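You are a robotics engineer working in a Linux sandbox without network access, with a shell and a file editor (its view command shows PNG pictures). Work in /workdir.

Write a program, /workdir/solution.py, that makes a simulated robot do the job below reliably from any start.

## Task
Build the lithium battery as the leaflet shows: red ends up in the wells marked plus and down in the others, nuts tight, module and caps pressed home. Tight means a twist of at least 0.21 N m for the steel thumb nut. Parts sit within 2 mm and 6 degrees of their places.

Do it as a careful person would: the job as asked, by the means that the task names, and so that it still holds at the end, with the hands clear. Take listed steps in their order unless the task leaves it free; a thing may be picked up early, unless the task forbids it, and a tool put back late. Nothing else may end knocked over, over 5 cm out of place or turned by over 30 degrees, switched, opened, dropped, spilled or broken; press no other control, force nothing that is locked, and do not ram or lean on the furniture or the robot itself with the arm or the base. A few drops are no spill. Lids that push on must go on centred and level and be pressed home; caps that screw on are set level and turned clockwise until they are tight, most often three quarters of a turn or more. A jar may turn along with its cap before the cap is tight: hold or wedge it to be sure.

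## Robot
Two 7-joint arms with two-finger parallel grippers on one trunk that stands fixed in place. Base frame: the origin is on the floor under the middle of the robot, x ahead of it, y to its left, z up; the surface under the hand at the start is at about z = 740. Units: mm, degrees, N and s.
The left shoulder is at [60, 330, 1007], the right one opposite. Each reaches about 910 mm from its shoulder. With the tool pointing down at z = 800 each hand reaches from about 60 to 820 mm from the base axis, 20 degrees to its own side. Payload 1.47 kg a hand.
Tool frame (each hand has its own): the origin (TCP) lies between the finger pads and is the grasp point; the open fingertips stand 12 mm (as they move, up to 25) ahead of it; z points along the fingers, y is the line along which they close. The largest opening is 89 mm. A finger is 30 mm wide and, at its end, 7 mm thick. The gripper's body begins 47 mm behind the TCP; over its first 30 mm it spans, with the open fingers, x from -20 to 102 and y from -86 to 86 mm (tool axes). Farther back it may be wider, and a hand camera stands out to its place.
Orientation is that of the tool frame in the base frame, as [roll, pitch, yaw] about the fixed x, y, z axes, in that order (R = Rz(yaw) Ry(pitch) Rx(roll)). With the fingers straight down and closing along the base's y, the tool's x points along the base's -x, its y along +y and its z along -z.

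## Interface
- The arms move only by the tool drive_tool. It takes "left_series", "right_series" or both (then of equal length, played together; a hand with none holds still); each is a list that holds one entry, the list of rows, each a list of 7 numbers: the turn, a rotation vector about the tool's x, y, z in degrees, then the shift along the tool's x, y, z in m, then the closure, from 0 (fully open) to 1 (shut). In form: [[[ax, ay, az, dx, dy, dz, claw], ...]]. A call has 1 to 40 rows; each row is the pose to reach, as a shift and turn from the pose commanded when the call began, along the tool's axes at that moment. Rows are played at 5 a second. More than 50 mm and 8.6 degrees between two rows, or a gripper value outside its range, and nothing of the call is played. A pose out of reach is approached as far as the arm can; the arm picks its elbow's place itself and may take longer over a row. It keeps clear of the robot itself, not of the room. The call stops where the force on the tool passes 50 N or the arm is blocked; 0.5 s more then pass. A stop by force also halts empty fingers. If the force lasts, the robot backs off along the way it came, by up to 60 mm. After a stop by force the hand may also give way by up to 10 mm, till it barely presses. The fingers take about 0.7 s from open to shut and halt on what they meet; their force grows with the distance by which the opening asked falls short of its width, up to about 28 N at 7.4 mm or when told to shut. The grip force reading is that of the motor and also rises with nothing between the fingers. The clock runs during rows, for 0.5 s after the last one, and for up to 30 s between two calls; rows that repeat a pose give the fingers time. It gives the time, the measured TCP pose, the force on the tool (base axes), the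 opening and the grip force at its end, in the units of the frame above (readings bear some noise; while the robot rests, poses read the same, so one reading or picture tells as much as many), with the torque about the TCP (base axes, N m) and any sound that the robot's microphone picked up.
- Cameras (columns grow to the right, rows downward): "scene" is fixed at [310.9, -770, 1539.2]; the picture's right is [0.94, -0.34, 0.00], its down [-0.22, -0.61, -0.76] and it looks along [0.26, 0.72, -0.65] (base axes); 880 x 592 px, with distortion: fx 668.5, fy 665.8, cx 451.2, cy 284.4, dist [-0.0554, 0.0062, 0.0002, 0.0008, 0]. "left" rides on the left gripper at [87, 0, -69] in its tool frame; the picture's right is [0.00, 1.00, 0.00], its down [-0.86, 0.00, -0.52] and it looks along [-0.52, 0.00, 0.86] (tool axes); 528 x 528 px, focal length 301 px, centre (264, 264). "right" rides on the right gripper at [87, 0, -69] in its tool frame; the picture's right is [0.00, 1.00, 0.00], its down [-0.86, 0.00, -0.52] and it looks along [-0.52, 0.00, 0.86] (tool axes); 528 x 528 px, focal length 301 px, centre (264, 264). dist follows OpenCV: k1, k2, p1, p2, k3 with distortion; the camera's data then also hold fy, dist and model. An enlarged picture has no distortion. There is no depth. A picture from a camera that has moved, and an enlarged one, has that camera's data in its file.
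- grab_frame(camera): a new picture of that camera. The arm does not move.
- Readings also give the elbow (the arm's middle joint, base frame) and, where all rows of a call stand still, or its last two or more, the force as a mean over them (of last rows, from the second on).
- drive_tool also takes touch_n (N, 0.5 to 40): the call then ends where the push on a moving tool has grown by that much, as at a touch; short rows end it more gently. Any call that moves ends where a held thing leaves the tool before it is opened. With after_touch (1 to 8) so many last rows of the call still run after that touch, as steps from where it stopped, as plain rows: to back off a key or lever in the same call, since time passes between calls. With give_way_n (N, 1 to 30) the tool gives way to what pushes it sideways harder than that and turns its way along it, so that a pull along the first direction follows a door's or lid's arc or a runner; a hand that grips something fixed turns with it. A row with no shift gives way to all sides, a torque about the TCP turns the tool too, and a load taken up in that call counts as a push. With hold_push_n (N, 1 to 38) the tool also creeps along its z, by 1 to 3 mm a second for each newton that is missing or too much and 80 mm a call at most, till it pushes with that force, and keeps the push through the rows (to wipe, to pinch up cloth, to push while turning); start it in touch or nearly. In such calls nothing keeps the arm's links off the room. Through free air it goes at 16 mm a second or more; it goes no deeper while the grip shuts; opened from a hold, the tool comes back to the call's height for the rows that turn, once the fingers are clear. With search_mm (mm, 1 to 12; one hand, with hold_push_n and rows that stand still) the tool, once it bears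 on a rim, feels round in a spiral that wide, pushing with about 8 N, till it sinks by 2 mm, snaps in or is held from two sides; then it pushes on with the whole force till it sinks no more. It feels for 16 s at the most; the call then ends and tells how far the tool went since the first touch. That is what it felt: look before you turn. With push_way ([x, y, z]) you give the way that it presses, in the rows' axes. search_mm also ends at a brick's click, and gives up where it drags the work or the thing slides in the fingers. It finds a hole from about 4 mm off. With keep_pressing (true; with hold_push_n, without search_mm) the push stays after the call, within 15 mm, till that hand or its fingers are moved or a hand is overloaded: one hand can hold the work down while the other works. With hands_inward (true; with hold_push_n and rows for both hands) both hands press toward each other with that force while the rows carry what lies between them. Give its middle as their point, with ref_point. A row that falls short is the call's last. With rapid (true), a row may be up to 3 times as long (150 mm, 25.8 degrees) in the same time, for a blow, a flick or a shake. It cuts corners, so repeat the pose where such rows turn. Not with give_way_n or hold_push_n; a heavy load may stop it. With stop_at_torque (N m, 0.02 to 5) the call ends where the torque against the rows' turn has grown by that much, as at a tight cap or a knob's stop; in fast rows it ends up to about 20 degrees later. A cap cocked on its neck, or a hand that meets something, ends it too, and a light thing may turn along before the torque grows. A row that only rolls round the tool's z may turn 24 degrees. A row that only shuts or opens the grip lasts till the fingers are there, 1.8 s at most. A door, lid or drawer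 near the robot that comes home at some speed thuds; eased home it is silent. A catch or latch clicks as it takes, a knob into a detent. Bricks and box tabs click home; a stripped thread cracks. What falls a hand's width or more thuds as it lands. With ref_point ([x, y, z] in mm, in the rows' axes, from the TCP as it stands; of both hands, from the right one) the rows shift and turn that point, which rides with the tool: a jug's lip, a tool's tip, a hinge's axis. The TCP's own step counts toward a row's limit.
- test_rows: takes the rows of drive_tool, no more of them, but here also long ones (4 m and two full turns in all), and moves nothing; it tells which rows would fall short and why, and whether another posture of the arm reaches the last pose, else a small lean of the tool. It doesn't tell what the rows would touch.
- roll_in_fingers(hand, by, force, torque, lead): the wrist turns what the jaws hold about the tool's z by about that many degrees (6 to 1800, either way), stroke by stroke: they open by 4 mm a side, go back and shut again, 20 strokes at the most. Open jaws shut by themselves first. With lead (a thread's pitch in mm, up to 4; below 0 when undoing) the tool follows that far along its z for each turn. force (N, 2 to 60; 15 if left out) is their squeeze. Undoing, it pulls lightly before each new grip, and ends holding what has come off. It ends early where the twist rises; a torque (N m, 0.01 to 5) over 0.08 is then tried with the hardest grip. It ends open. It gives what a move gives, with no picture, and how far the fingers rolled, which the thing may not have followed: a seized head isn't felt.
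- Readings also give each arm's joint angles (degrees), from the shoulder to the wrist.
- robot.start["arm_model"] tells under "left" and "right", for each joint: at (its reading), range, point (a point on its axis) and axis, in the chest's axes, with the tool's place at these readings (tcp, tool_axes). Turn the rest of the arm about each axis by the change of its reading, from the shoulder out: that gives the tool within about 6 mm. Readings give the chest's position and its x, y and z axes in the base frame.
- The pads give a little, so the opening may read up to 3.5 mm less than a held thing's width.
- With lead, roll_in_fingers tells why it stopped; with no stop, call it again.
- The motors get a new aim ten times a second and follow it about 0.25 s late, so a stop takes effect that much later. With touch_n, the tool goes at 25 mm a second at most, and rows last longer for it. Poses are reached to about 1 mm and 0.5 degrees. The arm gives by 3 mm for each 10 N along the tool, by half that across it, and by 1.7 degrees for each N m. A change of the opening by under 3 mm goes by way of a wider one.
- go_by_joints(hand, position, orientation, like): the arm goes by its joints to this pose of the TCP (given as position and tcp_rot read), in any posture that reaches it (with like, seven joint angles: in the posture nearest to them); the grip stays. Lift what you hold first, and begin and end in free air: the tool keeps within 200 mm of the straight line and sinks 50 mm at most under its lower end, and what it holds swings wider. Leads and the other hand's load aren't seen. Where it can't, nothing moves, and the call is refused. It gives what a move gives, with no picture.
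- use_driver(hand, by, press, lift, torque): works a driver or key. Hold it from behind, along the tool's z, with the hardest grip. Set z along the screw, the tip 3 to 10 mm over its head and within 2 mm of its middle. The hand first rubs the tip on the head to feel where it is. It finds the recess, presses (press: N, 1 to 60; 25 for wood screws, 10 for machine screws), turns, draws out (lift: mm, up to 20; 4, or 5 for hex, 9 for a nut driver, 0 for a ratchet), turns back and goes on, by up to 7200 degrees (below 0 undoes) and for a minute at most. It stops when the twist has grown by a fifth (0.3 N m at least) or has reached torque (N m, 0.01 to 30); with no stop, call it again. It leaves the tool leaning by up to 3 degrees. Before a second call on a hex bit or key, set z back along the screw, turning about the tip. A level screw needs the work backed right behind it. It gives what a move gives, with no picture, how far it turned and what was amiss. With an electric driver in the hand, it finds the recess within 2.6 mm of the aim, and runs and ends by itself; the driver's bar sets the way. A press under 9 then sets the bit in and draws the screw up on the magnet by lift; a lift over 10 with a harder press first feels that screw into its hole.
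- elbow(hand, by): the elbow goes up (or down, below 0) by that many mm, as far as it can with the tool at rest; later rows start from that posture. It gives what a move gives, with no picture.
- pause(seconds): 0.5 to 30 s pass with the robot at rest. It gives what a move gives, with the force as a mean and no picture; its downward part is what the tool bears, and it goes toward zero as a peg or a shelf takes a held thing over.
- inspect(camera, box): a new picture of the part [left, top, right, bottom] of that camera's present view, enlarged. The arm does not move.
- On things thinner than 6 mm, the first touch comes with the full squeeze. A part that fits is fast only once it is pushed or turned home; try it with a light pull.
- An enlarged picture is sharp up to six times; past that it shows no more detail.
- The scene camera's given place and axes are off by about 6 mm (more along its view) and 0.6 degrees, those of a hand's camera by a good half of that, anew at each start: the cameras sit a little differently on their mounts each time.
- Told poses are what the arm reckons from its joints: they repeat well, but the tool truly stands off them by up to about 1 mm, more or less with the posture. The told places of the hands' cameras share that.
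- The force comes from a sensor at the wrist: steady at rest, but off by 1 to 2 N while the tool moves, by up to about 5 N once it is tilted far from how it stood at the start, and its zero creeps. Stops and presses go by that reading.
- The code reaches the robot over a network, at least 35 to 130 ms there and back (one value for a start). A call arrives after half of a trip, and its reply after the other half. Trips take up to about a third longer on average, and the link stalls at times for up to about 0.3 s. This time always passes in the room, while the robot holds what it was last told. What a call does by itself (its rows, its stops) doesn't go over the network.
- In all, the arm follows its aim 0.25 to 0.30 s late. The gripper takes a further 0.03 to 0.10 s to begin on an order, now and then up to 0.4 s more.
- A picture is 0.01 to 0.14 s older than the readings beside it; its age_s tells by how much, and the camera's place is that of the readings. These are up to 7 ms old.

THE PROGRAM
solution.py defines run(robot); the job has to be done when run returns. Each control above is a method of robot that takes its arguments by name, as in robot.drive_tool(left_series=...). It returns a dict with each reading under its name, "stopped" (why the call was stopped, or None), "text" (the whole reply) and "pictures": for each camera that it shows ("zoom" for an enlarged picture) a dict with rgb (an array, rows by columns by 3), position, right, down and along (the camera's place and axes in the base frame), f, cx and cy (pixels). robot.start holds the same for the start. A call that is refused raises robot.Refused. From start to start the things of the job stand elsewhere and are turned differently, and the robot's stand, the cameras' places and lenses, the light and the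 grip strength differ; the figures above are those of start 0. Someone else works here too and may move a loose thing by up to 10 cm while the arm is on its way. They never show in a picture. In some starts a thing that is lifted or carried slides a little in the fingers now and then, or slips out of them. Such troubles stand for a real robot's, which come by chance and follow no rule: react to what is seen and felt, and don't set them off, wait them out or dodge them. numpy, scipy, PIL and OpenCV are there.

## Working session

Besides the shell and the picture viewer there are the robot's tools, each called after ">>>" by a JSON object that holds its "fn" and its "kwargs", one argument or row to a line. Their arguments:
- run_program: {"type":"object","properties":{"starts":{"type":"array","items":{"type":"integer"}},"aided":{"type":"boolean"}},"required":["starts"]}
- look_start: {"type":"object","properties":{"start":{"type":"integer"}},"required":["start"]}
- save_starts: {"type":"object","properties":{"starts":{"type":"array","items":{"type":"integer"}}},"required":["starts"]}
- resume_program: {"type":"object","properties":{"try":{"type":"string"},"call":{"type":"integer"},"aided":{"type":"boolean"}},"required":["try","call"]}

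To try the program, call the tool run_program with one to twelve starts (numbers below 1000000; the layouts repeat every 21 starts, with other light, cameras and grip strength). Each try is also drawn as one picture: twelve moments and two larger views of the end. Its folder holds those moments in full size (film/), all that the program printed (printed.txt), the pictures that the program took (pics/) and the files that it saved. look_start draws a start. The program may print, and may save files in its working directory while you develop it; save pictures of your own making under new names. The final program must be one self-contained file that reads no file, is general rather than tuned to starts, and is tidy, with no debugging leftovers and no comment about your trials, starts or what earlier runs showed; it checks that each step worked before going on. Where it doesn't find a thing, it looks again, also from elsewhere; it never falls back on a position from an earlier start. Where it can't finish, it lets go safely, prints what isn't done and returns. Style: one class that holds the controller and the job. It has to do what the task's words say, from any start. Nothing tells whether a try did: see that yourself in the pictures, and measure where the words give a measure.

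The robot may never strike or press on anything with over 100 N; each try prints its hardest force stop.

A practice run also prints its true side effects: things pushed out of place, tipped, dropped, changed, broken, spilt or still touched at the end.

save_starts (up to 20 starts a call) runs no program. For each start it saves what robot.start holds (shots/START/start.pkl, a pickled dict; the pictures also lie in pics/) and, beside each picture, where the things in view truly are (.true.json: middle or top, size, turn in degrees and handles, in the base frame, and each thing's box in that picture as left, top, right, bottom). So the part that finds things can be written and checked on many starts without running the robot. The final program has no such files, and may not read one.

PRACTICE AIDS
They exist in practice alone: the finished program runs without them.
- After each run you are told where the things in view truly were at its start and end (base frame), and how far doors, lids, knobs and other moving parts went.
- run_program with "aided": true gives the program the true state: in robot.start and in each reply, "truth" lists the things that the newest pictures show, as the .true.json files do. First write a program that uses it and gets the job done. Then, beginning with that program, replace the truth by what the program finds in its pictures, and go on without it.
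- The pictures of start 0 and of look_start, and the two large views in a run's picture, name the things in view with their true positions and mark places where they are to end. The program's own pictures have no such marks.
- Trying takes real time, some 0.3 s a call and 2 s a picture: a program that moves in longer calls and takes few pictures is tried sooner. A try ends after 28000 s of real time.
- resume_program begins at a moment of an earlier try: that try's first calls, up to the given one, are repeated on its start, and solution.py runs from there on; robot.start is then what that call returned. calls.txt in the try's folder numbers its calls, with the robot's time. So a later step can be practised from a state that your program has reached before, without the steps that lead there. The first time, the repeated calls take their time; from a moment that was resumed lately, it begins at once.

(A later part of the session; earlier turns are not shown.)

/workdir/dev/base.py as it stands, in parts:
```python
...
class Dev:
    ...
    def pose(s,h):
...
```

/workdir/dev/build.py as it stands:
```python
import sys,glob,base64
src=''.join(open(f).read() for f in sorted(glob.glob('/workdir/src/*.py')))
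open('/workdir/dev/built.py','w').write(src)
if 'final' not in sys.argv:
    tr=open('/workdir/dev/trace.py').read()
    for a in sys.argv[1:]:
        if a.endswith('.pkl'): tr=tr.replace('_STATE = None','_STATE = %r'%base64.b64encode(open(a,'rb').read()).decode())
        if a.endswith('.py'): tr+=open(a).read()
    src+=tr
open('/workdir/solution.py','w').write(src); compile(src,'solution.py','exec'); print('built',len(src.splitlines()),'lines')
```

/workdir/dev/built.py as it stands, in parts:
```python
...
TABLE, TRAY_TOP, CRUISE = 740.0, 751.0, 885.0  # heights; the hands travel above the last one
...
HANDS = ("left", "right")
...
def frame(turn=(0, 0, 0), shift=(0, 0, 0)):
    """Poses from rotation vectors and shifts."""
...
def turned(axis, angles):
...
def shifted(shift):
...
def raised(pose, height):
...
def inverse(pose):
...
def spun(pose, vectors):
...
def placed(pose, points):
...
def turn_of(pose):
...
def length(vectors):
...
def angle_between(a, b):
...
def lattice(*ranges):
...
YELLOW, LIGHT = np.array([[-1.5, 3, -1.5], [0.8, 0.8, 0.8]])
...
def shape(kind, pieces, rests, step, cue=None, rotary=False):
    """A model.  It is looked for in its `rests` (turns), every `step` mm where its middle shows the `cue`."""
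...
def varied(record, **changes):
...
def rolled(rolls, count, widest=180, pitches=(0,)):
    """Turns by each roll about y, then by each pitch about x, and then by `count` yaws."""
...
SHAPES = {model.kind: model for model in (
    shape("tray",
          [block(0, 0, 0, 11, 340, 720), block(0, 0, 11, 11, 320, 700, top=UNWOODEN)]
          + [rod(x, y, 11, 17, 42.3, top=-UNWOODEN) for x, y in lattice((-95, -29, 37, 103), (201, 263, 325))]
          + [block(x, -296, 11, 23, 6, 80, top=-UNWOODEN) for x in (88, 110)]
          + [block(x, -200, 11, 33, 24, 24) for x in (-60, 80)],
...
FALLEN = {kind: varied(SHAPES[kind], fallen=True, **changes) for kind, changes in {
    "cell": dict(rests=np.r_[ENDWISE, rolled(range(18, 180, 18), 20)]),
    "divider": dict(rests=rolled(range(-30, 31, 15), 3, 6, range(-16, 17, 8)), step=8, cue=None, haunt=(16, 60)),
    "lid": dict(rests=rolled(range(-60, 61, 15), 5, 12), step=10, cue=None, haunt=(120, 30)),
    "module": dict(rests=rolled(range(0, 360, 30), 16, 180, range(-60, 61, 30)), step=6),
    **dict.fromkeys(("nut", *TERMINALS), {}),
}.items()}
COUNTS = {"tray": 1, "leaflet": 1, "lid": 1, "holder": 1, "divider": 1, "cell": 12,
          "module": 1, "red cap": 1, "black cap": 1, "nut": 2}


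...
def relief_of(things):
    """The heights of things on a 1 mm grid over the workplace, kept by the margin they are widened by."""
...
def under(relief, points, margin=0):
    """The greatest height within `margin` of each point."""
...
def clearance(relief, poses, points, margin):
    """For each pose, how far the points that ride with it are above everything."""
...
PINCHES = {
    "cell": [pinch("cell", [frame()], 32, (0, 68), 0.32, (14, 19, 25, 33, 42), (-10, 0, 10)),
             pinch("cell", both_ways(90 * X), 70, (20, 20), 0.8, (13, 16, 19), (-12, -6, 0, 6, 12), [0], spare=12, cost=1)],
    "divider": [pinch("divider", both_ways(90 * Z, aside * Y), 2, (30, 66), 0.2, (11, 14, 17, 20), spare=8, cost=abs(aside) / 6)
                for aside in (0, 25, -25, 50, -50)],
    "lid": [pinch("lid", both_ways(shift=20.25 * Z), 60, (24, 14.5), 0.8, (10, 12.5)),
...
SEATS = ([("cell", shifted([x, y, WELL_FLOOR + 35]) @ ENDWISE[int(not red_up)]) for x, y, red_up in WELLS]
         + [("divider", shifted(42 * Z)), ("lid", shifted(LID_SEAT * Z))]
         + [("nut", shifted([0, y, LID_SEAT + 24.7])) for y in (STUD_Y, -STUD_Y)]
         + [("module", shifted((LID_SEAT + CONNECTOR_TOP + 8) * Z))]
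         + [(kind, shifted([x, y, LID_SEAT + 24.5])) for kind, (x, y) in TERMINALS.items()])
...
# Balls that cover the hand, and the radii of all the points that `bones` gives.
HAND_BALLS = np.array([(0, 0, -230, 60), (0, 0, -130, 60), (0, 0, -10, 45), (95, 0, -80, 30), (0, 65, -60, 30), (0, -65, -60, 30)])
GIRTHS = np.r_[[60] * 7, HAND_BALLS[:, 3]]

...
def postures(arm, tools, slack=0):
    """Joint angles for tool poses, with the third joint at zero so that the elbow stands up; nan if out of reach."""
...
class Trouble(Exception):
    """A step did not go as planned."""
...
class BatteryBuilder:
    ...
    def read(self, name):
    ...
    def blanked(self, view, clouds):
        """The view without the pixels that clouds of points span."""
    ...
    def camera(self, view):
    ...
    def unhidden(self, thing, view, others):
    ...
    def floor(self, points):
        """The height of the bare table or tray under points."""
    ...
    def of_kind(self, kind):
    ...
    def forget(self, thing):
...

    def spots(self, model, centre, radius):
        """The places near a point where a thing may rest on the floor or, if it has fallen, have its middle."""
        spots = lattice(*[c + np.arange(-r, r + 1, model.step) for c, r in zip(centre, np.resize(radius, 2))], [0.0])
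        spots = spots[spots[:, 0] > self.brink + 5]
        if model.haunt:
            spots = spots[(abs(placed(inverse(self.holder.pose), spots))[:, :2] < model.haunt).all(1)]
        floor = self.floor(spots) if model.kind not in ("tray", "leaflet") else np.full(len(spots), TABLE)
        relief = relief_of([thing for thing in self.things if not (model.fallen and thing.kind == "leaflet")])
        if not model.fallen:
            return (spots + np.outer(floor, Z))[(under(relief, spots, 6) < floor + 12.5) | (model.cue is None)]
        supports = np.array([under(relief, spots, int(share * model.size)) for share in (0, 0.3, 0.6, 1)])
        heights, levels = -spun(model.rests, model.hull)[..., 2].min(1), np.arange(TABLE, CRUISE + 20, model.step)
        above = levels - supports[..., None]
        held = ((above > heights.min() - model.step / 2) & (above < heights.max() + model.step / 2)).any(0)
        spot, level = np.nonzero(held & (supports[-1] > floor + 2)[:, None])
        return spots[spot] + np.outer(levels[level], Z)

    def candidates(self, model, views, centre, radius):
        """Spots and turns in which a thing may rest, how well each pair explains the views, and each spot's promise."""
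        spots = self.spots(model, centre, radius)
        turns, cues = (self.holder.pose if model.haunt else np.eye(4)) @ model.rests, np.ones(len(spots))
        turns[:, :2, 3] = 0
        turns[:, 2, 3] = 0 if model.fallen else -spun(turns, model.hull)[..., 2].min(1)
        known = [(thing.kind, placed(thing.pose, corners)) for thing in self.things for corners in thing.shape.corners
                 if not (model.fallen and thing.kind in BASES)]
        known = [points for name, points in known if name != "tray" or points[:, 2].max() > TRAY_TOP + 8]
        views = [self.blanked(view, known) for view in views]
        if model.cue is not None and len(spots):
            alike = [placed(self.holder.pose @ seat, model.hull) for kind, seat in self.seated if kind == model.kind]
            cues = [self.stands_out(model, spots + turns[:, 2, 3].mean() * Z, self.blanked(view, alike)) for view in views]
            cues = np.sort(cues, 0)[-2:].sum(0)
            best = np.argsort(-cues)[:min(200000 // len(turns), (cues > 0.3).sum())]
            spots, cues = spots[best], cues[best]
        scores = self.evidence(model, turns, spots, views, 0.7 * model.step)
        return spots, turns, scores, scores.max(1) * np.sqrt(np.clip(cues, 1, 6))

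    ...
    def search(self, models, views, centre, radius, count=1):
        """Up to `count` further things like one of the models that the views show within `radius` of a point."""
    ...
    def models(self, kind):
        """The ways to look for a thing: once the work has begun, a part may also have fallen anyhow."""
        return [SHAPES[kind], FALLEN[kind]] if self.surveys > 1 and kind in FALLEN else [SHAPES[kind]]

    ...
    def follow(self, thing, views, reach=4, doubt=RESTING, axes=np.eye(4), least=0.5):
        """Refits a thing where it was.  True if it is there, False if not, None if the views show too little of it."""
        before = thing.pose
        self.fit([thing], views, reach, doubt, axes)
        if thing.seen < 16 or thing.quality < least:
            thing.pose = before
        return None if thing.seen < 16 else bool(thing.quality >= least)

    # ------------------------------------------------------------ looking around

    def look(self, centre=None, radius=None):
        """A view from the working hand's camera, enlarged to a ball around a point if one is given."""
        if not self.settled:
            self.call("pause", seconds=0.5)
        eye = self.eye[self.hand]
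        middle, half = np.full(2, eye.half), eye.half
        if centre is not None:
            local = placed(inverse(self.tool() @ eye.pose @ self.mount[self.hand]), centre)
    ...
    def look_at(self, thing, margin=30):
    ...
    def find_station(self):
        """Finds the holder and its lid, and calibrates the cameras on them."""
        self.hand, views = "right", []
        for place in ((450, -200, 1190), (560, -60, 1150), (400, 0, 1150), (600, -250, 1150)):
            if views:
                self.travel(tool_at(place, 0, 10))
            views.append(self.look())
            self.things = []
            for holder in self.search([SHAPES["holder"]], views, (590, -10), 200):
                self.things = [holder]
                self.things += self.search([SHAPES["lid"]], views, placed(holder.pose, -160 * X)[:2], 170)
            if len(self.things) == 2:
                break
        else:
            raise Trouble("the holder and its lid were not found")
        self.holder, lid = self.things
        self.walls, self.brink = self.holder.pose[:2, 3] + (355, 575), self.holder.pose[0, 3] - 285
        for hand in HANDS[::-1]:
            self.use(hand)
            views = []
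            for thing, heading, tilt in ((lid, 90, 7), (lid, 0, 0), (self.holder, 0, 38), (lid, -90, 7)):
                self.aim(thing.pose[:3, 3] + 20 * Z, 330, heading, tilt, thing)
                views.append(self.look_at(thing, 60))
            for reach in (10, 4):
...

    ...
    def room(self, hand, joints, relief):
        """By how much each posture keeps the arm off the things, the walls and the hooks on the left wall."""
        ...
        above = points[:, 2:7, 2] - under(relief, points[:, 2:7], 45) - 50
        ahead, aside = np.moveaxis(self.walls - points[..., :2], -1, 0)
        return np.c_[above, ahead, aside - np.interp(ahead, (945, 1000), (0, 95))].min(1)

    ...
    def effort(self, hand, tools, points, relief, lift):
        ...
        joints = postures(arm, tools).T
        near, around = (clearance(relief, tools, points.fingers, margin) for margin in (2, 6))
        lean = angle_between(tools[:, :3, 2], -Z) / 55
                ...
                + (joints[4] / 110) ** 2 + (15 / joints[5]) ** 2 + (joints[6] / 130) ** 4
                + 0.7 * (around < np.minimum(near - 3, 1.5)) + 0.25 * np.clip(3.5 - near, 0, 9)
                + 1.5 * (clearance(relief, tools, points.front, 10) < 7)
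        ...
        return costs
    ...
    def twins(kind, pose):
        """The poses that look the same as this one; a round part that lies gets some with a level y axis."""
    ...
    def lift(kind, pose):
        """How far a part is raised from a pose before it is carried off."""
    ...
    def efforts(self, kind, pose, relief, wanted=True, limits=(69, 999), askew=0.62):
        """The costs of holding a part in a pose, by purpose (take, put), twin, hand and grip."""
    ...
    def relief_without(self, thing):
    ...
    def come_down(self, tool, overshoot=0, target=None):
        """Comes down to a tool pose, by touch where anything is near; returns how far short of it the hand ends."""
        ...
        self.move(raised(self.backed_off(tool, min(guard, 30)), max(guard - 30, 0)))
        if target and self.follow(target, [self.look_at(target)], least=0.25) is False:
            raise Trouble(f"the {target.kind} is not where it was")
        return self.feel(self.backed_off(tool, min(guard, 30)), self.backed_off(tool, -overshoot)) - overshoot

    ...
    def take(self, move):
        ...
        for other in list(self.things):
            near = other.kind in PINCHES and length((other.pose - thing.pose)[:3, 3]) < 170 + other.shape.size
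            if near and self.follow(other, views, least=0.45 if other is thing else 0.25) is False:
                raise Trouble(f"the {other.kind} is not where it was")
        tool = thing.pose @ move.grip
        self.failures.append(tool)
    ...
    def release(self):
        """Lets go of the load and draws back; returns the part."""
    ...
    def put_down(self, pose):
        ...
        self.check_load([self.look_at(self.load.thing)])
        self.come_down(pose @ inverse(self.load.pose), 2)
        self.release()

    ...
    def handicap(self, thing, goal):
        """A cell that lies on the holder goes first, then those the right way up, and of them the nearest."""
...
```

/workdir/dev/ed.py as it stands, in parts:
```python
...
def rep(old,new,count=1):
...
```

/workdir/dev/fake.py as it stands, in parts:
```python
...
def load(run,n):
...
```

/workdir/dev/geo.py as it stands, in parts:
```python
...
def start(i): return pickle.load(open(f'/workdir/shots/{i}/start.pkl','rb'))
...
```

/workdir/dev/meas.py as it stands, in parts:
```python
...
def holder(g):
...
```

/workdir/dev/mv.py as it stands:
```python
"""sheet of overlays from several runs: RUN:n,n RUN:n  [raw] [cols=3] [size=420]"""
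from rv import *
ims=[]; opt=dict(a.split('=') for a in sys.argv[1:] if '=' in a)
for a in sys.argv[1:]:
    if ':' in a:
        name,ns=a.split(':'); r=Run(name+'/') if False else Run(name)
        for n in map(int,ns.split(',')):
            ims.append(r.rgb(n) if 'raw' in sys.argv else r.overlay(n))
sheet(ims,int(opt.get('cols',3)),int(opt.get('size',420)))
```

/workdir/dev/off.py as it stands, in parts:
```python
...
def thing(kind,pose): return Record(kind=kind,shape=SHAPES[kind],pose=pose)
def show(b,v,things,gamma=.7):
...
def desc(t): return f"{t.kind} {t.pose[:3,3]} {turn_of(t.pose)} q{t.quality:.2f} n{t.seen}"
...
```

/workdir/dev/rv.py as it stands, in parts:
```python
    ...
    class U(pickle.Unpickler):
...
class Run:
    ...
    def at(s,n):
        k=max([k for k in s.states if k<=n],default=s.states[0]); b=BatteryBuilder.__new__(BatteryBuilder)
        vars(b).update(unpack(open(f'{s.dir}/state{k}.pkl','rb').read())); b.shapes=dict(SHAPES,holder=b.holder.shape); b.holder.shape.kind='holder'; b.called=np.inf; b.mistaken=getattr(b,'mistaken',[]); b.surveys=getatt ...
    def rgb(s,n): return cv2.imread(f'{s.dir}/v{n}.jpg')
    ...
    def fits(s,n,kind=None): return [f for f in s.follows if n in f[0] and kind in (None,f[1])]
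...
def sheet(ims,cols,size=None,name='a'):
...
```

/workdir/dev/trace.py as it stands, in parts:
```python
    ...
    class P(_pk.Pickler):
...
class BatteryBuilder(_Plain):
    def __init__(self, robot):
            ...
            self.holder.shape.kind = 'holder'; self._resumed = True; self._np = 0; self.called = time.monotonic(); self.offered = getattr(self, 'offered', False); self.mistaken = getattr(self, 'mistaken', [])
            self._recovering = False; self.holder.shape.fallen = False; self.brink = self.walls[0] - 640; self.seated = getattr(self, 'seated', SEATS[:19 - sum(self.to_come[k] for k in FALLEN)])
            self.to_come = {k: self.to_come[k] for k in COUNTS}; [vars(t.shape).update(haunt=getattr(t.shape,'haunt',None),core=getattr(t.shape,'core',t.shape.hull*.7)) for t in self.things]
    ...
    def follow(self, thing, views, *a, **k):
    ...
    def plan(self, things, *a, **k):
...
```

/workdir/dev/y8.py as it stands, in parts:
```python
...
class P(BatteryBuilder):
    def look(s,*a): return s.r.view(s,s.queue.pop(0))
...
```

```bash
cd /workdir/dev; cat > e40.py <<'E'
from ed import *
rep('''HAND_BALLS = np.array([(0, 0, -230, 60), (0, 0, -130, 60), (0, 0, -10, 45), (95, 0, -80, 30), (0, 65, -60, 30), (0, -65, -60, 30)])
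GIRTHS = np.r_[[60] * 7, HAND_BALLS[:, 3]]''','''HAND_BALLS = np.array([(0, 0, -230, 60), (0, 0, -130, 60), (0, 0, 5, 25), (95, 0, -80, 30), (0, 65, -60, 30), (0, -65, -60, 30)])
GIRTHS = np.r_[[60] * 7, HAND_BALLS[:, 3]]
WALL_GAPS = np.r_[[20] * 7, [3] * len(HAND_BALLS)]''')
rep('''np.moveaxis(self.walls - points[..., :2], -1, 0)
        return np.c_[above, ahead, aside - np.interp(ahead, (945, 1000), (0, 95))].min(1)''','''np.moveaxis(self.walls - points[..., :2], -1, 0) - GIRTHS - WALL_GAPS
        return np.c_[above, ahead, aside - np.interp(ahead, (925, 980), (0, 95))].min(1)''')
rep('+ (355, 575)','+ (415, 655)')
rep('''        if target and self.follow(target, [self.look_at(target)], least=0.25) is False:
            raise Trouble(f"the {target.kind} is not where it was")
''','''        if target:
            self.expect(target, [self.look_at(target)], 0.4)
''')
rep('''            near = other.kind in PINCHES and length((other.pose - thing.pose)[:3, 3]) < 170 + other.shape.size
            if near and self.follow(other, views, least=0.45 if other is thing else 0.25) is False:
                raise Trouble(f"the {other.kind} is not where it was")
''','''            if other.kind in PINCHES and length((other.pose - thing.pose)[:3, 3]) < 170 + other.shape.size:
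                self.expect(other, views, 0.45 if other is thing else 0.25)
''')
rep('''    # ------------------------------------------------------------ looking around
''','''    def expect(self, thing, views, least):
        if self.follow(thing, views, least=least) is False:
            self.forget(thing)
            raise Trouble(f"the {thing.kind} is not where it was")

    # ------------------------------------------------------------ looking around
''')
rep('''        self.come_down(pose @ inverse(self.load.pose), 2)
        self.release()''','''        self.come_down(pose @ inverse(self.load.pose), 2)
        self.release().pose = pose''')
E
python3 e40.py; sed -i 's/b.brink=b.walls\[0\]-640;/b.brink=getattr(b,"brink",b.walls[0]-640); b.walls=np.array([b.brink+700,b.holder.pose[1,3]+655]);/' rv.py; sed -i 's/self.brink = self.walls\[0\] - 640;/self.walls = np.array([self.brink + 700, self.holder.pose[1, 3] + 655]);/' trace.py; cd ..; python3 dev/build.py; cd dev; cat why.py; cat > z4.py <<'E'
from rv import *
r=Run('027_177'); b=r.at(500); print([desc(t) for t in b.of_kind('cell')])
m=b.plan(b.of_kind('cell'),b.holder.pose@SEATS[11][1]); print(m.hand,m.cost,m.final,m.end[:3,3],(m.start@m.grip).round(2))
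r=Run('027_181'); b=r.at(190); goal=b.holder.pose@SEATS[5][1]; things=b.of_kind('cell'); m=b.plan(things,goal,[b.handicap(t,goal) for t in things]); print(m.cost,inverse(m.grip)[:3,3],m.thing.pose[:3,3])
T=m.end@m.grip; print(T.round(2)); rel=b.relief_without(m.thing)
for mg in (0,1,2,3,4,5,6,8): print(mg,clearance(rel,T[None],m.way.points.fingers,mg),clearance(rel,T[None],m.way.points.front,mg))
E
python3 z4.py
```

```text
built 1837 lines
from t11 import *
def why(b,t,rel=None):
  rel=rel or b.relief_without(t); kind,pose=t.kind,t.pose
  for w in PINCHES[kind]:
    for hand in HANDS:
      arm=b.arms[hand]; T=(b.twins(kind,pose)[:,None]@w.grips).reshape(-1,4,4); P=w.points
      T=T[(T[:,2,2]<-.35)&(abs(T[:,2,1])<.62)]; s=f'  {w.width} {hand} {len(T)}'
      for n,f in (('ik',lambda T:np.isfinite(postures(arm,T))[:,0]),('ikup',lambda T:np.isfinite(postures(arm,raised(T,b.lift(kind,pose))))[:,0]),('tips',lambda T:clearance(rel,T,P.tips,2)>1.5),('fing',lambda T:clearance(rel,T,P.fingers,2)>1.5),('links',lambda T:clearance(rel,T,P.front,5)>3),('body',lambda T:clearance(rel,T,P.back,10)>5),('room',lambda T:b.room(hand,postures(arm,T),rel)>0)):
        if len(T): T=T[f(T)]; s+=f' {n} {len(T)}'+(f'({angle_between(T[:,:3,2],-Z).min():.0f}-{angle_between(T[:,:3,2],-Z).max():.0f})' if len(T) else '')
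      print(s)
if __name__=='__main__':
  b=ready(11); t=b.of_kind('red cap')[0]; why(b,t); print(b.of_kind('tray')[0].pose[:3]); print(t.pose[:3])
  rel=b.relief_without(t); print([(int(x),round(float(under(rel,np.array([x,-173.]))))) for x in range(670,850,8)])
['cell [381.79 538.64 756.18] [ 94.65  48.51 -94.64] q0.00 n0']
left 17.287082414703573 False [664.2  409.92 756.15] [[  0.78  -0.58  -0.21 383.77]
 [ -0.56  -0.81   0.15 537.21]
 [ -0.26  -0.    -0.97 765.28]
 [  0.     0.     0.     1.  ]]
4.366809888101236 [-2.33 -0.   25.22] [513.28 210.52 785.82]
[[  0.86   0.5    0.11 715.57]
 [  0.49  -0.87   0.07 -90.9 ]
 [  0.13  -0.    -0.99 820.15]
 [  0.     0.     0.     1.  ]]
0 [15.37] [41.54]
1 [15.37] [41.54]
2 [15.37] [41.54]
3 [15.37] [41.54]
4 [15.37] [41.54]
5 [9.32] [41.1]
6 [3.04] [30.08]
8 [3.03] [29.21]
```

```bash
cd /workdir/dev; cat > z4.py <<'E'
from rv import *
r=Run('027_181'); b=r.at(200); print(r.states[:10]); goal=b.holder.pose@SEATS[5][1]; things=b.of_kind('cell'); m=b.plan(things,goal,[b.handicap(t,goal) for t in things]); print(m.cost,inverse(m.grip)[:3,3],m.thing.pose[:3,3])
rel=b.relief_without(m.thing)
for T in (m.end@m.grip,raised(r.views[204][2],-32)):
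  print(T.round(2)[:3])
  print([(mg,clearance(rel,T[None],m.way.points.fingers,mg)[0].round(1),clearance(rel,T[None],m.way.points.front,mg)[0].round(1)) for mg in (0,1,2,3,4,5,6,8)])
print(postures(b.arms['right'],T), b.room('right',postures(b.arms['right'],T[None]),rel))
for n in (204,): print([ (f[1],f[3][:3,3].round(1),angle_between(abs(f[3][:3,2]),Z).round(1)) for f in r.fits(n)])
E
python3 z4.py; python3 mv.py 027_181:204,205 cols=2
```

```text
[87, 109, 130, 149, 169, 191, 237, 309, 334, 355]
2.81315996958912 [ 1.87 -0.   30.92] [645.59 210.51 785.81]
[[  0.66   0.71   0.27 708.81]
 [  0.65  -0.71   0.27 -99.13]
 [  0.38  -0.    -0.92 822.71]]
[(0, np.float64(3.4), np.float64(12.2)), (1, np.float64(3.4), np.float64(12.2)), (2, np.float64(3.4), np.float64(12.2)), (3, np.float64(-23.9), np.float64(12.2)), (4, np.float64(-23.9), np.float64(12.2)), (5, np.float64(-23.9), np.float64(12.2)), (6, np.float64(-23.9), np.float64(12.2)), (8, np.float64(-23.9), np.float64(12.2))]
[[  0.65   0.71   0.27 708.78]
 [  0.65  -0.71   0.27 -99.27]
 [  0.38  -0.    -0.93 824.5 ]]
[(0, np.float64(5.2), np.float64(14.1)), (1, np.float64(5.2), np.float64(14.1)), (2, np.float64(5.2), np.float64(14.1)), (3, np.float64(-21.3), np.float64(14.1)), (4, np.float64(-22.1), np.float64(14.1)), (5, np.float64(-22.1), np.float64(14.1)), (6, np.float64(-22.1), np.float64(14.1)), (8, np.float64(-22.1), np.float64(14.1))]
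[ 17.87  39.57   0.    91.66  20.23  30.33 -43.01] [164.88]
[('cell', array([718.8, -89.7, 828.2]), np.float64(0.6)), ('holder', array([685.2,  11. , 751. ]), np.float64(0.1))]
```

View /workdir/view/a.png

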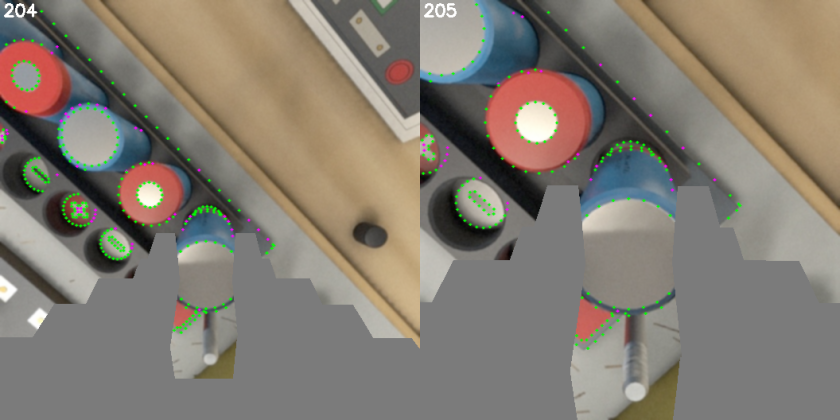

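```bash
cd /workdir/dev; cat > e41.py <<'E'
from ed import *
rep('''near, around = (clearance(relief, tools, points.fingers, margin) for margin in (2, 6))''','''near, *around = (clearance(relief, tools, points.fingers, margin) for margin in (2, 4, 6))''')
rep('''+ 0.7 * (around < np.minimum(near - 3, 1.5))''','''+ (1.5, 0.7) @ (around < np.minimum(near - 3, 1.5))''')
E
python3 e41.py; cd ..; python3 dev/build.py; cd dev; cat > mc.py <<'E'
"""where can a slipped cell come to rest, and is there a plan from there"""
from rv import *
import re
rng=np.random.default_rng(int(sys.argv[1])); runs=[Run(d.split('/')[-1]) for d in sorted(glob.glob('../runs/02[67]_*'))]; fails=[]
for k in range(int(sys.argv[2])):
    r=runs[rng.integers(len(runs))]; ns=[int(n) for n in re.findall(r'== bring cell call (\d+)',open(r.dir+'/trace.txt').read())]; n=ns[rng.integers(len(ns))]
    b=r.at(n); b.failures=[]; seat=SEATS[12-b.to_come['cell']][1]; goal=b.holder.pose@seat; cells=b.of_kind('cell')
    if not cells: continue
    t=min(cells,key=lambda t:b.handicap(t,goal)+rng.random()); b.forget(t); rel=relief_of(b.things)
    def lie(p,a):
        T=shifted([*p,0])@turned(Z,a)@turned(Y,90.); P=placed(T,SHAPES['cell'].hull); h=b.floor(P).max()+16.2; P[:,2]+=h
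        return raised(T,h),(P[:,2]-under(rel,P)).min()>-1
    for _ in range(200):
        s=rng.random(); p=t.pose[:2,3]*(1-s)+goal[:2,3]*s+rng.normal(0,40,2); a=rng.uniform(0,360); T,ok=lie(p,a)
        if ok: break
    d=turned(Z,a)[:2,1]; why='stop'
    for step in range(int(rng.exponential(150)/2)):
        p=p+2*d; U,ok=lie(p,a)
        if not ok or U[2,3]>T[2,3]+1 or p[1]>b.walls[1]-20: why='contact'; break
        T=U
        if p[0]<b.brink: why='floor'; break
    if why=='floor': print(k,'floor',flush=True); continue
    t.pose=T; b.things.append(t); t0=time.time()
    try: m=b.plan([t],goal); res=f'{m.cost:.0f}'
    except Trouble: res='NO'; pickle.dump((r.dir.split('/')[-1],n,t.pose,[(u.kind,u.pose) for u in b.things if u.kind=='cell']),open(f'/tmp/mc_{sys.argv[1]}_{k}.pkl','wb'))
    print(k,r.dir[-3:],n,why,(T-b.holder.pose)[:2,3].round(),round(a),res,f'{time.time()-t0:.0f}s',flush=True)
E
cp built.py /tmp/built_mc.py; nohup python3 mc.py 1 200 > /tmp/mc1.txt 2>&1 &
sleep 1; cd /workdir/dev; grep -n "search divider\|survey" ../runs/027_start174/trace.txt | tail -32 | head -8 | cut -c1-140;  grep -A32 "RECOVER the divider" ../runs/027_start169/trace.txt | cut -c1-150 | grep -v "go_by\|drive"
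```

```text
built 1837 lines
524:    search divider* v[798, 799, 800] 19.2s: 
525:survey 11 {'divider': -1} MB 368
534:    search divider* v[828, 829, 830] 16.0s: 
535:survey 12 {'divider': -1} MB 368
542:    search divider* v[858, 859, 860] 12.7s: 
543:survey 13 {'divider': -1} MB 368
550:    search divider* v[888, 889, 890] 18.8s: 
551:survey 14 {'divider': -1} MB 368
!! RECOVER the divider slipped out of the fingers
== recover call 403 t732 done 24 MB283
    follow holder True q0.72 n3290 d[ 0.2 -2.1 -0.2] r[ 0.1  0.1 -0.2] at [585.7 -39.8 750.8] v[409, 410, 411]
    search divider* v[409, 410, 411] 18.9s: [ 520.6 -240.1  784. ] t0 q0.81 n420
survey 2 {} MB 334
    search divider v[443, 446] 0.2s: [ 520.1 -240.   784. ] t0 q0.96 n148
    search divider* v[443, 446] 0.1s: 
    search divider+ v[443, 446] 0.9s: [ 520. -240.  784.] t0 q0.96 n148
EXAMINED divider [ 520.1 -240.   784. ] t0 q0.96
    follow holder True q0.82 n961 d[-0.6 -0.6  0. ] r[-0.   0.   0.2] at [585.1 -40.5 750.9] v[449, 450]
    follow divider False q0.25 n108 d[0. 0. 0.] r[0. 0. 0.] at [585.2 -40.5 792.9] v[449, 450]
    follow holder True q0.85 n918 d[ 0.6 -0.   0. ] r[-0.1 -0.   0.1] at [585.8 -40.5 750.9] v[453, 454]
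    follow divider False q0.20 n108 d[0. 0. 0.] r[0. 0. 0.] at [585.9 -40.5 792.9] v[453, 454]
PLAN divider right final=True cost4.8 [ 520. -240.  784.]->[586. -41. 799.] lean 0/0 w2 grip[ 0.  -0.  37.4] 0.7s
    follow divider True q0.91 n150 d[ 0.2 -0.1  0. ] r[ 0.   0.  -0.1] at [ 520.3 -240.1  784. ] v[458, 459]
    follow divider True q0.93 n61 d[-0.4  0.1 -0. ] r[-0.  0.  0.] at [ 519.9 -240.   784. ] v[462]
```

```bash
cd /workdir/dev; cat /tmp/mc1.txt | tail -30; cat > z5.py <<'E'
from y8 import *
b=at('027_174',544); views=[b.look() for _ in range(20)]
spots=lattice(np.arange(260,800,6.),np.arange(-550,400,6.),np.arange(743,900,6.)); print(len(spots)); t0=time.time()
for v in views[::5]:
    im=v.image.reshape(-1,3); w=np.nanmedian(im@YELLOW); print(w)
ims=[]
for v in views[::5]:
    g=np.nan_to_num((v.image-np.nanmedian(v.image,(0,1)))@YELLOW); ims+=[b.r.rgb(v.n),cv2.applyColorMap(np.clip(g*170+60,0,255).astype(np.uint8),cv2.COLORMAP_JET)]
sheet(ims,4,350)
E
python3 z5.py
```

```text
0 166 261 contact [-88. 109.] 94 13 11s
1 170 216 contact [-84. 361.] 192 10 13s
2 160 325 contact [-73.  25.] 272 18 7s
3 169 182 stop [171. 206.] 88 11 9s
386370
0.10800790786743164
0.10780477523803711
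0.09534037113189697
0.06932437419891357
```

View /workdir/view/a.png

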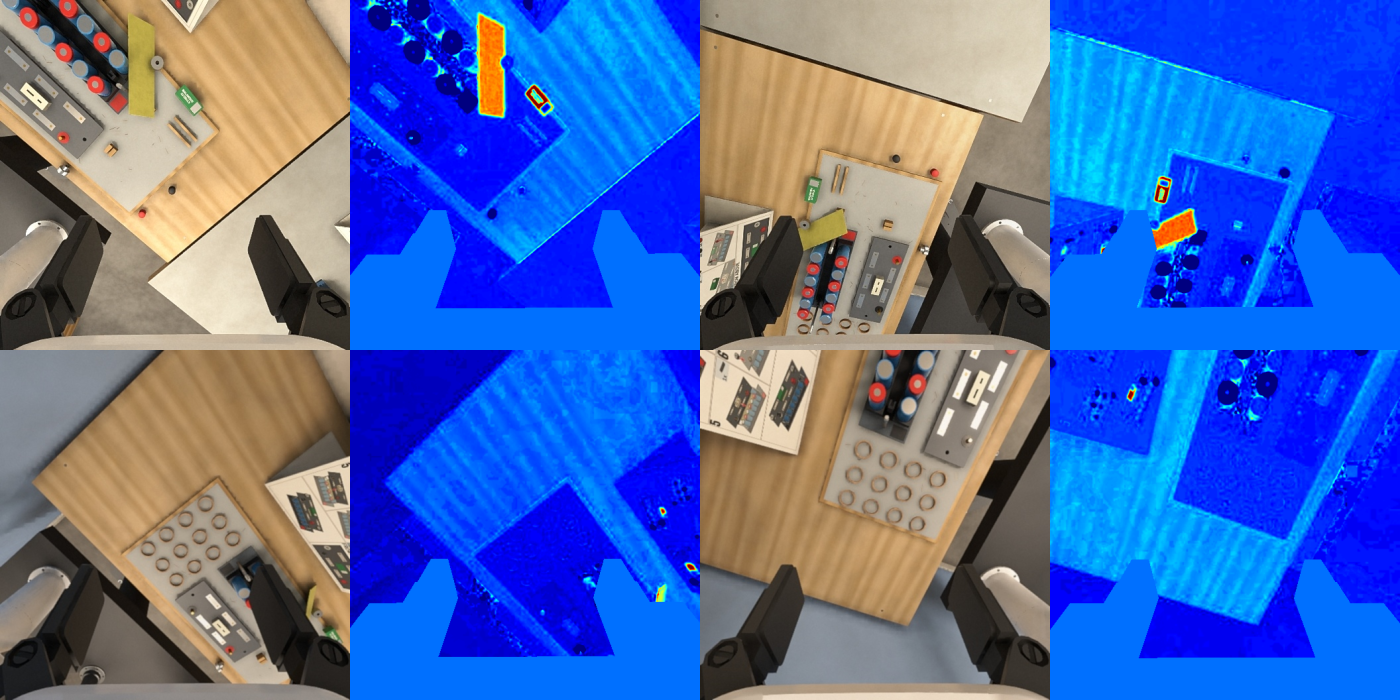

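```bash
cd /workdir/dev; cat > e42.py <<'E'
from ed import *
rep('''}.items()}
COUNTS''','''}.items()}
# With a cue, the haunt lies where the cue's colour is seen.
TOPPLED = varied(FALLEN["divider"], rests=rolled(range(-75, 91, 15), 5, 12.5, range(-24, 25, 8)), cue=YELLOW, haunt=(20, 36))
COUNTS''')
rep('''    def spots(self, model, centre, radius):
        """The places near a point where a thing may rest on the floor or, if it has fallen, have its middle."""
''','''    def patch(self, model, views):
        """The level pose whose y runs along the points that show a model's cue colour from several places."""
        spots = lattice(*map(np.arange, (self.brink, self.walls[1] - 1300, TABLE), (*self.walls, CRUISE), (6, 6, 6)))
        votes = np.zeros(len(spots))
        for last, view in zip([None, *views], views):
            if not last or length((view.tool - last.tool)[:3, 3]) > 1:
                colours = self.colours(view, placed(inverse(self.camera(view)), spots)) - np.nanmedian(view.image, (0, 1))
                votes += np.nan_to_num(np.interp(colours @ model.cue, (0.4, 0.45), (-0.5, 1)))
        spots = spots[votes >= min(2, np.partition(votes, -20)[-20])]
        spots = spots[np.argsort(length(spots - np.median(spots, 0)))[:len(spots) * 19 // 20]]
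        x, y = np.linalg.eigh(np.cov(spots[:, :2].T))[1][:, 0]
        return frame(np.degrees(np.arctan2(y, x)) * Z, spots.mean(0))

    def spots(self, model, centre, radius, home):
        """The places near a point where a thing may rest on the floor or, if it has fallen, have its middle."""
''')
rep('''(abs(placed(inverse(self.holder.pose), spots))[:, :2] < model.haunt)''','''(abs(placed(inverse(home), spots))[:, :2] < model.haunt)''')
rep('''        spots = self.spots(model, centre, radius)
        turns, cues = (self.holder.pose if model.haunt else np.eye(4)) @ model.rests, np.ones(len(spots))
        turns[:, :2, 3] = 0
        turns[:, 2, 3] = 0 if model.fallen else -spun(turns, model.hull)[..., 2].min(1)
''','')
rep('''        views = [self.blanked(view, known) for view in views]
''','''        views = [self.blanked(view, known) for view in views]
        home = np.eye(4) if not model.haunt else self.holder.pose if model.cue is None else self.patch(model, views)
        spots, turns = self.spots(model, centre, radius, home), home @ model.rests
        turns[:, :2, 3], cues = 0, np.ones(len(spots))
        turns[:, 2, 3] = 0 if model.fallen else -spun(turns, model.hull)[..., 2].min(1)
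''')
rep('''        return [SHAPES[kind], FALLEN[kind]] if self.surveys > 1 and kind in FALLEN else [SHAPES[kind]]''',
'''        if self.surveys > 1 and kind in FALLEN:
            return [SHAPES[kind], FALLEN[kind]] + [TOPPLED] * (kind == "divider")
        return [SHAPES[kind]]''')
E
python3 e42.py; cd ..; python3 dev/build.py; cd dev; cat > z6.py <<'E'
from y8 import *
ims=[]
for run,n,skip in (('027_174',544,0),('027_174',544,20),('027_174',544,40),('027_174',544,60),('027_169',403,0)):
    b=at(run,n); b.queue=b.queue[skip:]; views=[b.look() for _ in range(20)]; b.surveys=2; middle=b.of_kind('tray')[0].pose[:3,3]+20*X; t0=time.process_time()
    P=b.patch; 
    def patch(*a): h=P(*a); print('  patch',h[:3,3].round(),turn_of(h).round()); return h
    b.patch=patch
    found=b.search([TOPPLED],views,middle[:2],(270,500)); print(run,skip,[desc(t) for t in found],[angle_between(t.pose[:3,0],Z).round() for t in found],f'{time.process_time()-t0:.0f}s',flush=True)
    if found and skip==0:
        ims+=[show(b,v,found) for v in sorted(views,key=lambda v:-b.unhidden(found[0],v,b.things).sum()*v.f)[:2]]
        b.things+=found
        for askew in (.62,.9): print('   ',askew,b.efforts('divider',found[0].pose,b.relief_without(found[0]),askew=askew)[0].min((0,2)))
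        if run=='027_174': pickle.dump(found[0].pose,open('/tmp/div174.pkl','wb'))
sheet(ims,4,400)
E
python3 z6.py; tail -n +5 /tmp/mc1.txt
```

```text
built 1854 lines
  patch [ 571. -241.  793.] [  0.   0. 139.]
027_174 0 ['divider [ 591.87 -223.2   776.16] [-51.81  34.74 128.6 ] q0.90 n253'] [np.float64(137.0)] 10s
    0.62 [inf inf]
    0.9 [inf inf]
  patch [ 600. -210.  785.] [  0.   0. 137.]
027_174 20 ['divider [ 592.22 -222.6   779.3 ] [-51.09  33.67 128.94] q0.78 n604'] [np.float64(136.0)] 18s
  patch [ 578. -229.  814.] [  0.   0. -47.]
027_174 40 ['divider [ 593.66 -222.36  772.49] [-26.34 -42.17 -39.11] q0.81 n377'] [np.float64(43.0)] 11s
  patch [ 594. -218.  792.] [  0.   0. -45.]
027_174 60 ['divider [ 591.92 -223.02  776.82] [-27.97 -42.15 -38.19] q0.79 n564'] [np.float64(42.0)] 17s
  patch [ 531. -237.  769.] [ -0.  -0. -90.]
027_169 0 ['divider [ 520.61 -240.12  784.75] [ -0.03   0.38 -89.86] q0.68 n308'] [np.float64(90.0)] 17s
    0.62 [1.62 2.11]
    0.9 [1.62 2.11]
4 158 168 contact [81. 11.] 110 NO 38s
5 187 176 contact [-246.  248.] 99 13 12s
6 179 341 contact [-202.  321.] 291 12 9s
7 163 269 contact [126. -74.] 110 19 34s
8 178 309 contact [118. 334.] 78 18 7s
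9 163 172 contact [-85. 360.] 337 18 37s
10 181 416 contact [101. 393.] 243 7 1s
```

View /workdir/view/a.png

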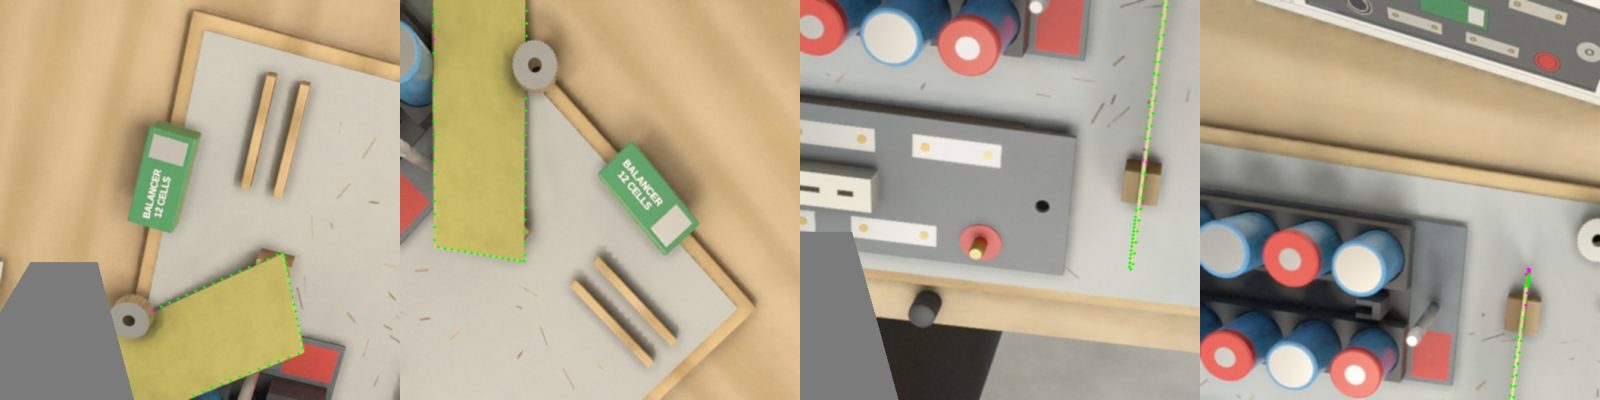

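```bash
cd /workdir/dev; cat > z7.py <<'E'
from rv import *
def why(b,t,askew=.62):
  rel=b.relief_without(t); kind,pose=t.kind,t.pose
  for w in PINCHES[kind]:
    for hand in HANDS:
      arm=b.arms[hand]; T=(b.twins(kind,pose)[:,None]@w.grips).reshape(-1,4,4); P=w.points
      T=T[(T[:,2,2]<-.35)&(abs(T[:,2,1])<askew)]; s=f'  {w.width} {hand} {len(T)}'
      for n,f in (('ik',lambda T:np.isfinite(postures(arm,T))[:,0]),('ikup',lambda T:np.isfinite(postures(arm,raised(T,b.lift(kind,pose))))[:,0]),('tips',lambda T:clearance(rel,T,P.tips,2)>1.5),('fing',lambda T:clearance(rel,T,P.fingers,2)>1.5),('links',lambda T:clearance(rel,T,P.front,5)>3),('body',lambda T:clearance(rel,T,P.back,10)>5),('room',lambda T:b.room(hand,postures(arm,T),rel)>0)):
        if len(T): T=T[f(T)]; s+=f' {n} {len(T)}'+(f'({angle_between(T[:,:3,2],-Z).min():.0f}-{angle_between(T[:,:3,2],-Z).max():.0f})' if len(T) and n=='room' else '')
      print(s)
def case(f):
    run,n,pose,cells=pickle.load(open(f,'rb')); b=Run(run).at(n); b.failures=[]
    b.things=[t for t in b.things if t.kind!='cell']+[Record(kind='cell',shape=SHAPES['cell'],pose=p,examined=True,quality=1,seen=1) for _,p in cells]; return b,b.things[-1],b.holder.pose@SEATS[12-b.to_come['cell']][1]
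if __name__=='__main__':
  for f in sys.argv[1:]:
    b,t,goal=case(f); print(f,(t.pose-b.holder.pose)[:3,3].round(),t.pose[:3,2].round(2),'holder',b.holder.pose[:2,3].round(),'seated',12-b.to_come['cell'],'leaflet',[(u.pose-b.holder.pose)[:2,3].round() for u in b.of_kind('leaflet')],[(u.kind,(u.pose-t.pose)[:2,3].round()) for u in b.things if u is not t and length((u.pose-t.pose)[:2,3])<90 and u.kind in PINCHES]); why(b,t)
E
tail -n +12 /tmp/mc1.txt; python3 z7.py /tmp/mc_1_*.pkl
```

```text
11 187 218 contact [-70. 132.] 58 NO 39s
12 166 287 contact [144. 237.] 318 12 7s
13 187 155 stop [141.  35.] 18 14 8s
14 181 334 contact [125. 326.] 119 7 0s
15 174 149 stop [109. 157.] 107 6 1s
16 170 152 contact [-72.  72.] 267 17 40s
/tmp/mc_1_11.pkl [-70. 132.  16.] [0.52 0.85 0.  ] holder [635. -38.] seated 6 leaflet [array([189.,  46.])] [('cell', array([33., 69.]))]
  32 left 2220 ik 1649 ikup 1569 tips 17 fing 3 links 0
  32 right 2220 ik 495 ikup 438 tips 2 fing 0
  70 left 270 ik 60 ikup 56 tips 23 fing 19 links 0
  70 right 270 ik 210 ikup 180 tips 76 fing 56 links 0
/tmp/mc_1_4.pkl [81. 11. 16.] [-0.34  0.94  0.  ] holder [586. -40.] seated 3 leaflet [array([190.,  43.])] []
  32 left 2220 ik 672 ikup 631 tips 2 fing 0
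  32 right 2220 ik 792 ikup 768 tips 50 fing 12 links 0
  70 left 270 ik 150 ikup 130 tips 28 fing 6 links 0
  70 right 270 ik 30 ikup 30 tips 11 fing 8 links 0
```

```bash
cd /workdir/dev; pkill -f mc.py; rm -f /tmp/mc_*.pkl; python3 - <<'E'
s=open('mc.py').read()
s=s[:s.index('    t.pose=T; b.things.append(t)')]+'''    t.pose=T; now=b.efforts('cell',T,rel)[0].min(); last=0
    if not np.isfinite(now):
        e=r.at(ns[-1]); e.failures=[]; last=e.efforts('cell',T,relief_of([u for u in e.things if u.kind!='cell']))[0].min()
        if not np.isfinite(last): pickle.dump((r.dir.split('/')[-1],ns[-1],T,[('cell',T)]),open(f'/tmp/mc_{sys.argv[1]}_{k}.pkl','wb'))
    print(k,r.dir[-3:],n,why,(T-b.holder.pose)[:2,3].round(),round(a),f'{now:.1f} {last:.1f}',flush=True)
'''
open('mc2.py','w').write(s)
E
(timeout 150 python3 mc2.py 2 400 > /tmp/mc2.txt 2>&1 &) ; timeout 150 python3 mc2.py 3 400 > /tmp/mc3.txt 2>&1; cat /tmp/mc2.txt /tmp/mc3.txt | wc -l; grep -c floor /tmp/mc[23].txt; grep -h inf /tmp/mc[23].txt
```

```text
790
/tmp/mc2.txt:19
/tmp/mc3.txt:17
0 180 150 contact [ 21. 120.] 316 inf inf
4 180 256 contact [-34. -17.] 279 inf inf
13 170 131 contact [-83. 121.] 79 inf 1.5
28 158 399 contact [-80.  79.] 253 inf inf
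29 170 173 contact [-105.  382.] 13 inf 1.5
33 157 242 contact [ 23. 138.] 245 inf 4.3
45 184 223 contact [ 28. -17.] 101 inf inf
58 181 149 contact [-73. 157.] 257 inf 1.1
61 152 206 contact [  9. -41.] 331 inf inf
63 181 191 contact [ 74. -37.] 83 inf inf
70 160 150 contact [128. -20.] 124 inf inf
81 156 642 contact [-23. 141.] 34 inf inf
95 187 155 contact [18. 10.] 111 inf inf
96 187 218 contact [ -1. 109.] 318 inf inf
104 173 344 contact [143. -28.] 208 inf inf
106 151 178 contact [130.  55.] 44 inf inf
118 174 129 contact [-75. 120.] 264 inf 1.7
129 149 327 contact [-200.  141.] 265 inf inf
138 158 168 contact [-80. 140.] 283 inf 2.5
149 156 364 contact [-116.  126.] 96 inf inf
167 180 193 contact [ 22. -40.] 128 inf inf
182 181 169 stop [ 88. 164.] 72 inf inf
193 180 299 contact [-89.  22.] 59 inf inf
201 187 300 contact [-61.  80.] 100 inf inf
202 187 218 contact [-20. 100.] 204 inf inf
213 159 278 contact [-35. 127.] 7 inf inf
219 173 302 stop [156. -27.] 189 inf inf
222 160 201 contact [128. -30.] 312 inf inf
231 177 158 contact [-68. 212.] 76 inf 0.6
242 169 308 contact [-43.  22.] 312 inf inf
247 152 107 contact [-89. 104.] 89 inf 1.4
249 174 129 contact [-73. 141.] 272 inf 1.7
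261 180 109 contact [-83. 159.] 183 inf 1.2
263 153 246 contact [-137.  378.] 4 inf 1.1
264 169 155 contact [-129.  248.] 21 inf 0.5
266 151 321 contact [79. 90.] 104 inf inf
270 169 155 contact [-31. -69.] 37 inf inf
289 169 265 contact [-176.  127.] 246 inf inf
302 156 109 contact [  9. 110.] 19 inf inf
303 181 109 stop [145.  73.] 265 inf inf
313 181 130 contact [ 82. -25.] 108 inf inf
315 170 131 contact [-99. 397.] 99 inf 0.3
320 157 218 contact [142.  50.] 285 inf inf
326 157 218 contact [138. 130.] 286 inf inf
327 156 420 contact [  2. 253.] 289 inf 0.6
351 178 108 contact [ 62. 206.] 77 inf 0.4
374 169 225 contact [-25. 142.] 253 inf inf
375 149 301 contact [ -3. -18.] 355 inf inf
387 156 109 contact [121. 121.] 282 inf 5.3
388 172 309 contact [87. 65.] 59 inf inf
391 157 242 contact [  24. -110.] 223 inf inf
1 181 130 contact [87. 22.] 123 inf inf
2 156 109 contact [-59.  97.] 135 inf inf
20 174 170 contact [-83.  65.] 77 inf inf
21 174 170 contact [-72. 147.] 262 inf 1.4
26 178 220 contact [91. 80.] 45 inf 3.7
32 172 115 contact [-82.  59.] 105 inf inf
41 157 75 stop [136. 118.] 285 inf inf
44 166 107 contact [-92. 119.] 90 inf 2.0
57 157 218 contact [140.  89.] 257 inf inf
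64 187 155 contact [10. 39.] 11 inf inf
69 180 150 contact [-0. -8.] 243 inf inf
72 177 116 contact [-72. 154.] 257 inf 1.0
73 178 108 contact [-77. 154.] 65 inf 2.2
75 181 355 contact [-110.  402.] 102 inf 0.3
103 181 191 contact [180.  -7.] 261 inf inf
109 187 113 contact [ -8. 143.] 246 inf 4.3
111 163 418 contact [ 71. -27.] 92 inf inf
115 156 157 contact [-53.  10.] 336 inf inf
124 149 444 contact [-183.   86.] 57 inf inf
141 151 106 contact [83. 86.] 255 inf inf
155 157 323 contact [-41.  62.] 311 inf inf
159 184 243 contact [-82. 107.] 103 inf inf
169 149 101 contact [ -8. 154.] 60 inf 2.5
170 184 110 contact [-78. 155.] 75 inf 1.8
176 172 135 contact [90. 55.] 50 inf inf
182 157 347 contact [236. 285.] 235 inf inf
183 184 182 contact [150. 147.] 281 inf inf
194 169 244 stop [444. 242.] 279 inf inf
196 149 252 contact [ 14. 116.] 271 inf inf
200 149 277 contact [-66. 140.] 93 inf 1.1
207 166 107 stop [108.  60.] 13 inf 0.7
213 181 355 contact [  0. -67.] 218 inf inf
216 166 157 contact [92. 12.] 134 inf inf
227 156 642 contact [-62.  51.] 232 inf inf
230 149 444 contact [-110.   61.] 36 inf inf
232 179 211 contact [-88. 135.] 95 inf 1.6
234 180 109 contact [29. 32.] 212 inf inf
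236 177 116 contact [81. 59.] 107 inf inf
239 159 177 contact [-88. 128.] 86 inf 1.4
246 158 348 contact [-83.  84.] 102 inf 4.8
250 160 126 contact [ 83. -14.] 113 inf inf
258 181 309 contact [-100.  118.] 118 inf inf
260 166 74 contact [167.  69.] 284 inf 1.9
287 157 75 contact [124. 127.] 113 inf 3.9
294 157 371 contact [-136.  147.] 74 inf inf
304 177 325 stop [377. 327.] 294 inf inf
309 173 196 contact [-77. 110.] 278 inf 4.2
310 169 265 contact [-134.  109.] 118 inf inf
320 159 153 contact [-90. 136.] 93 inf 1.6
326 159 153 contact [147.  63.] 287 inf inf
329 153 246 contact [-81. 129.] 288 inf inf
331 181 309 contact [-31. 111.] 263 inf inf
342 181 169 stop [109.  -6.] 320 inf inf
349 158 348 contact [-80.  76.] 286 inf inf
363 180 130 contact [-110.  245.] 123 inf 0.7
383 169 155 contact [-106.  132.] 19 inf inf
397 152 206 contact [-77. 139.] 281 inf 2.6
```

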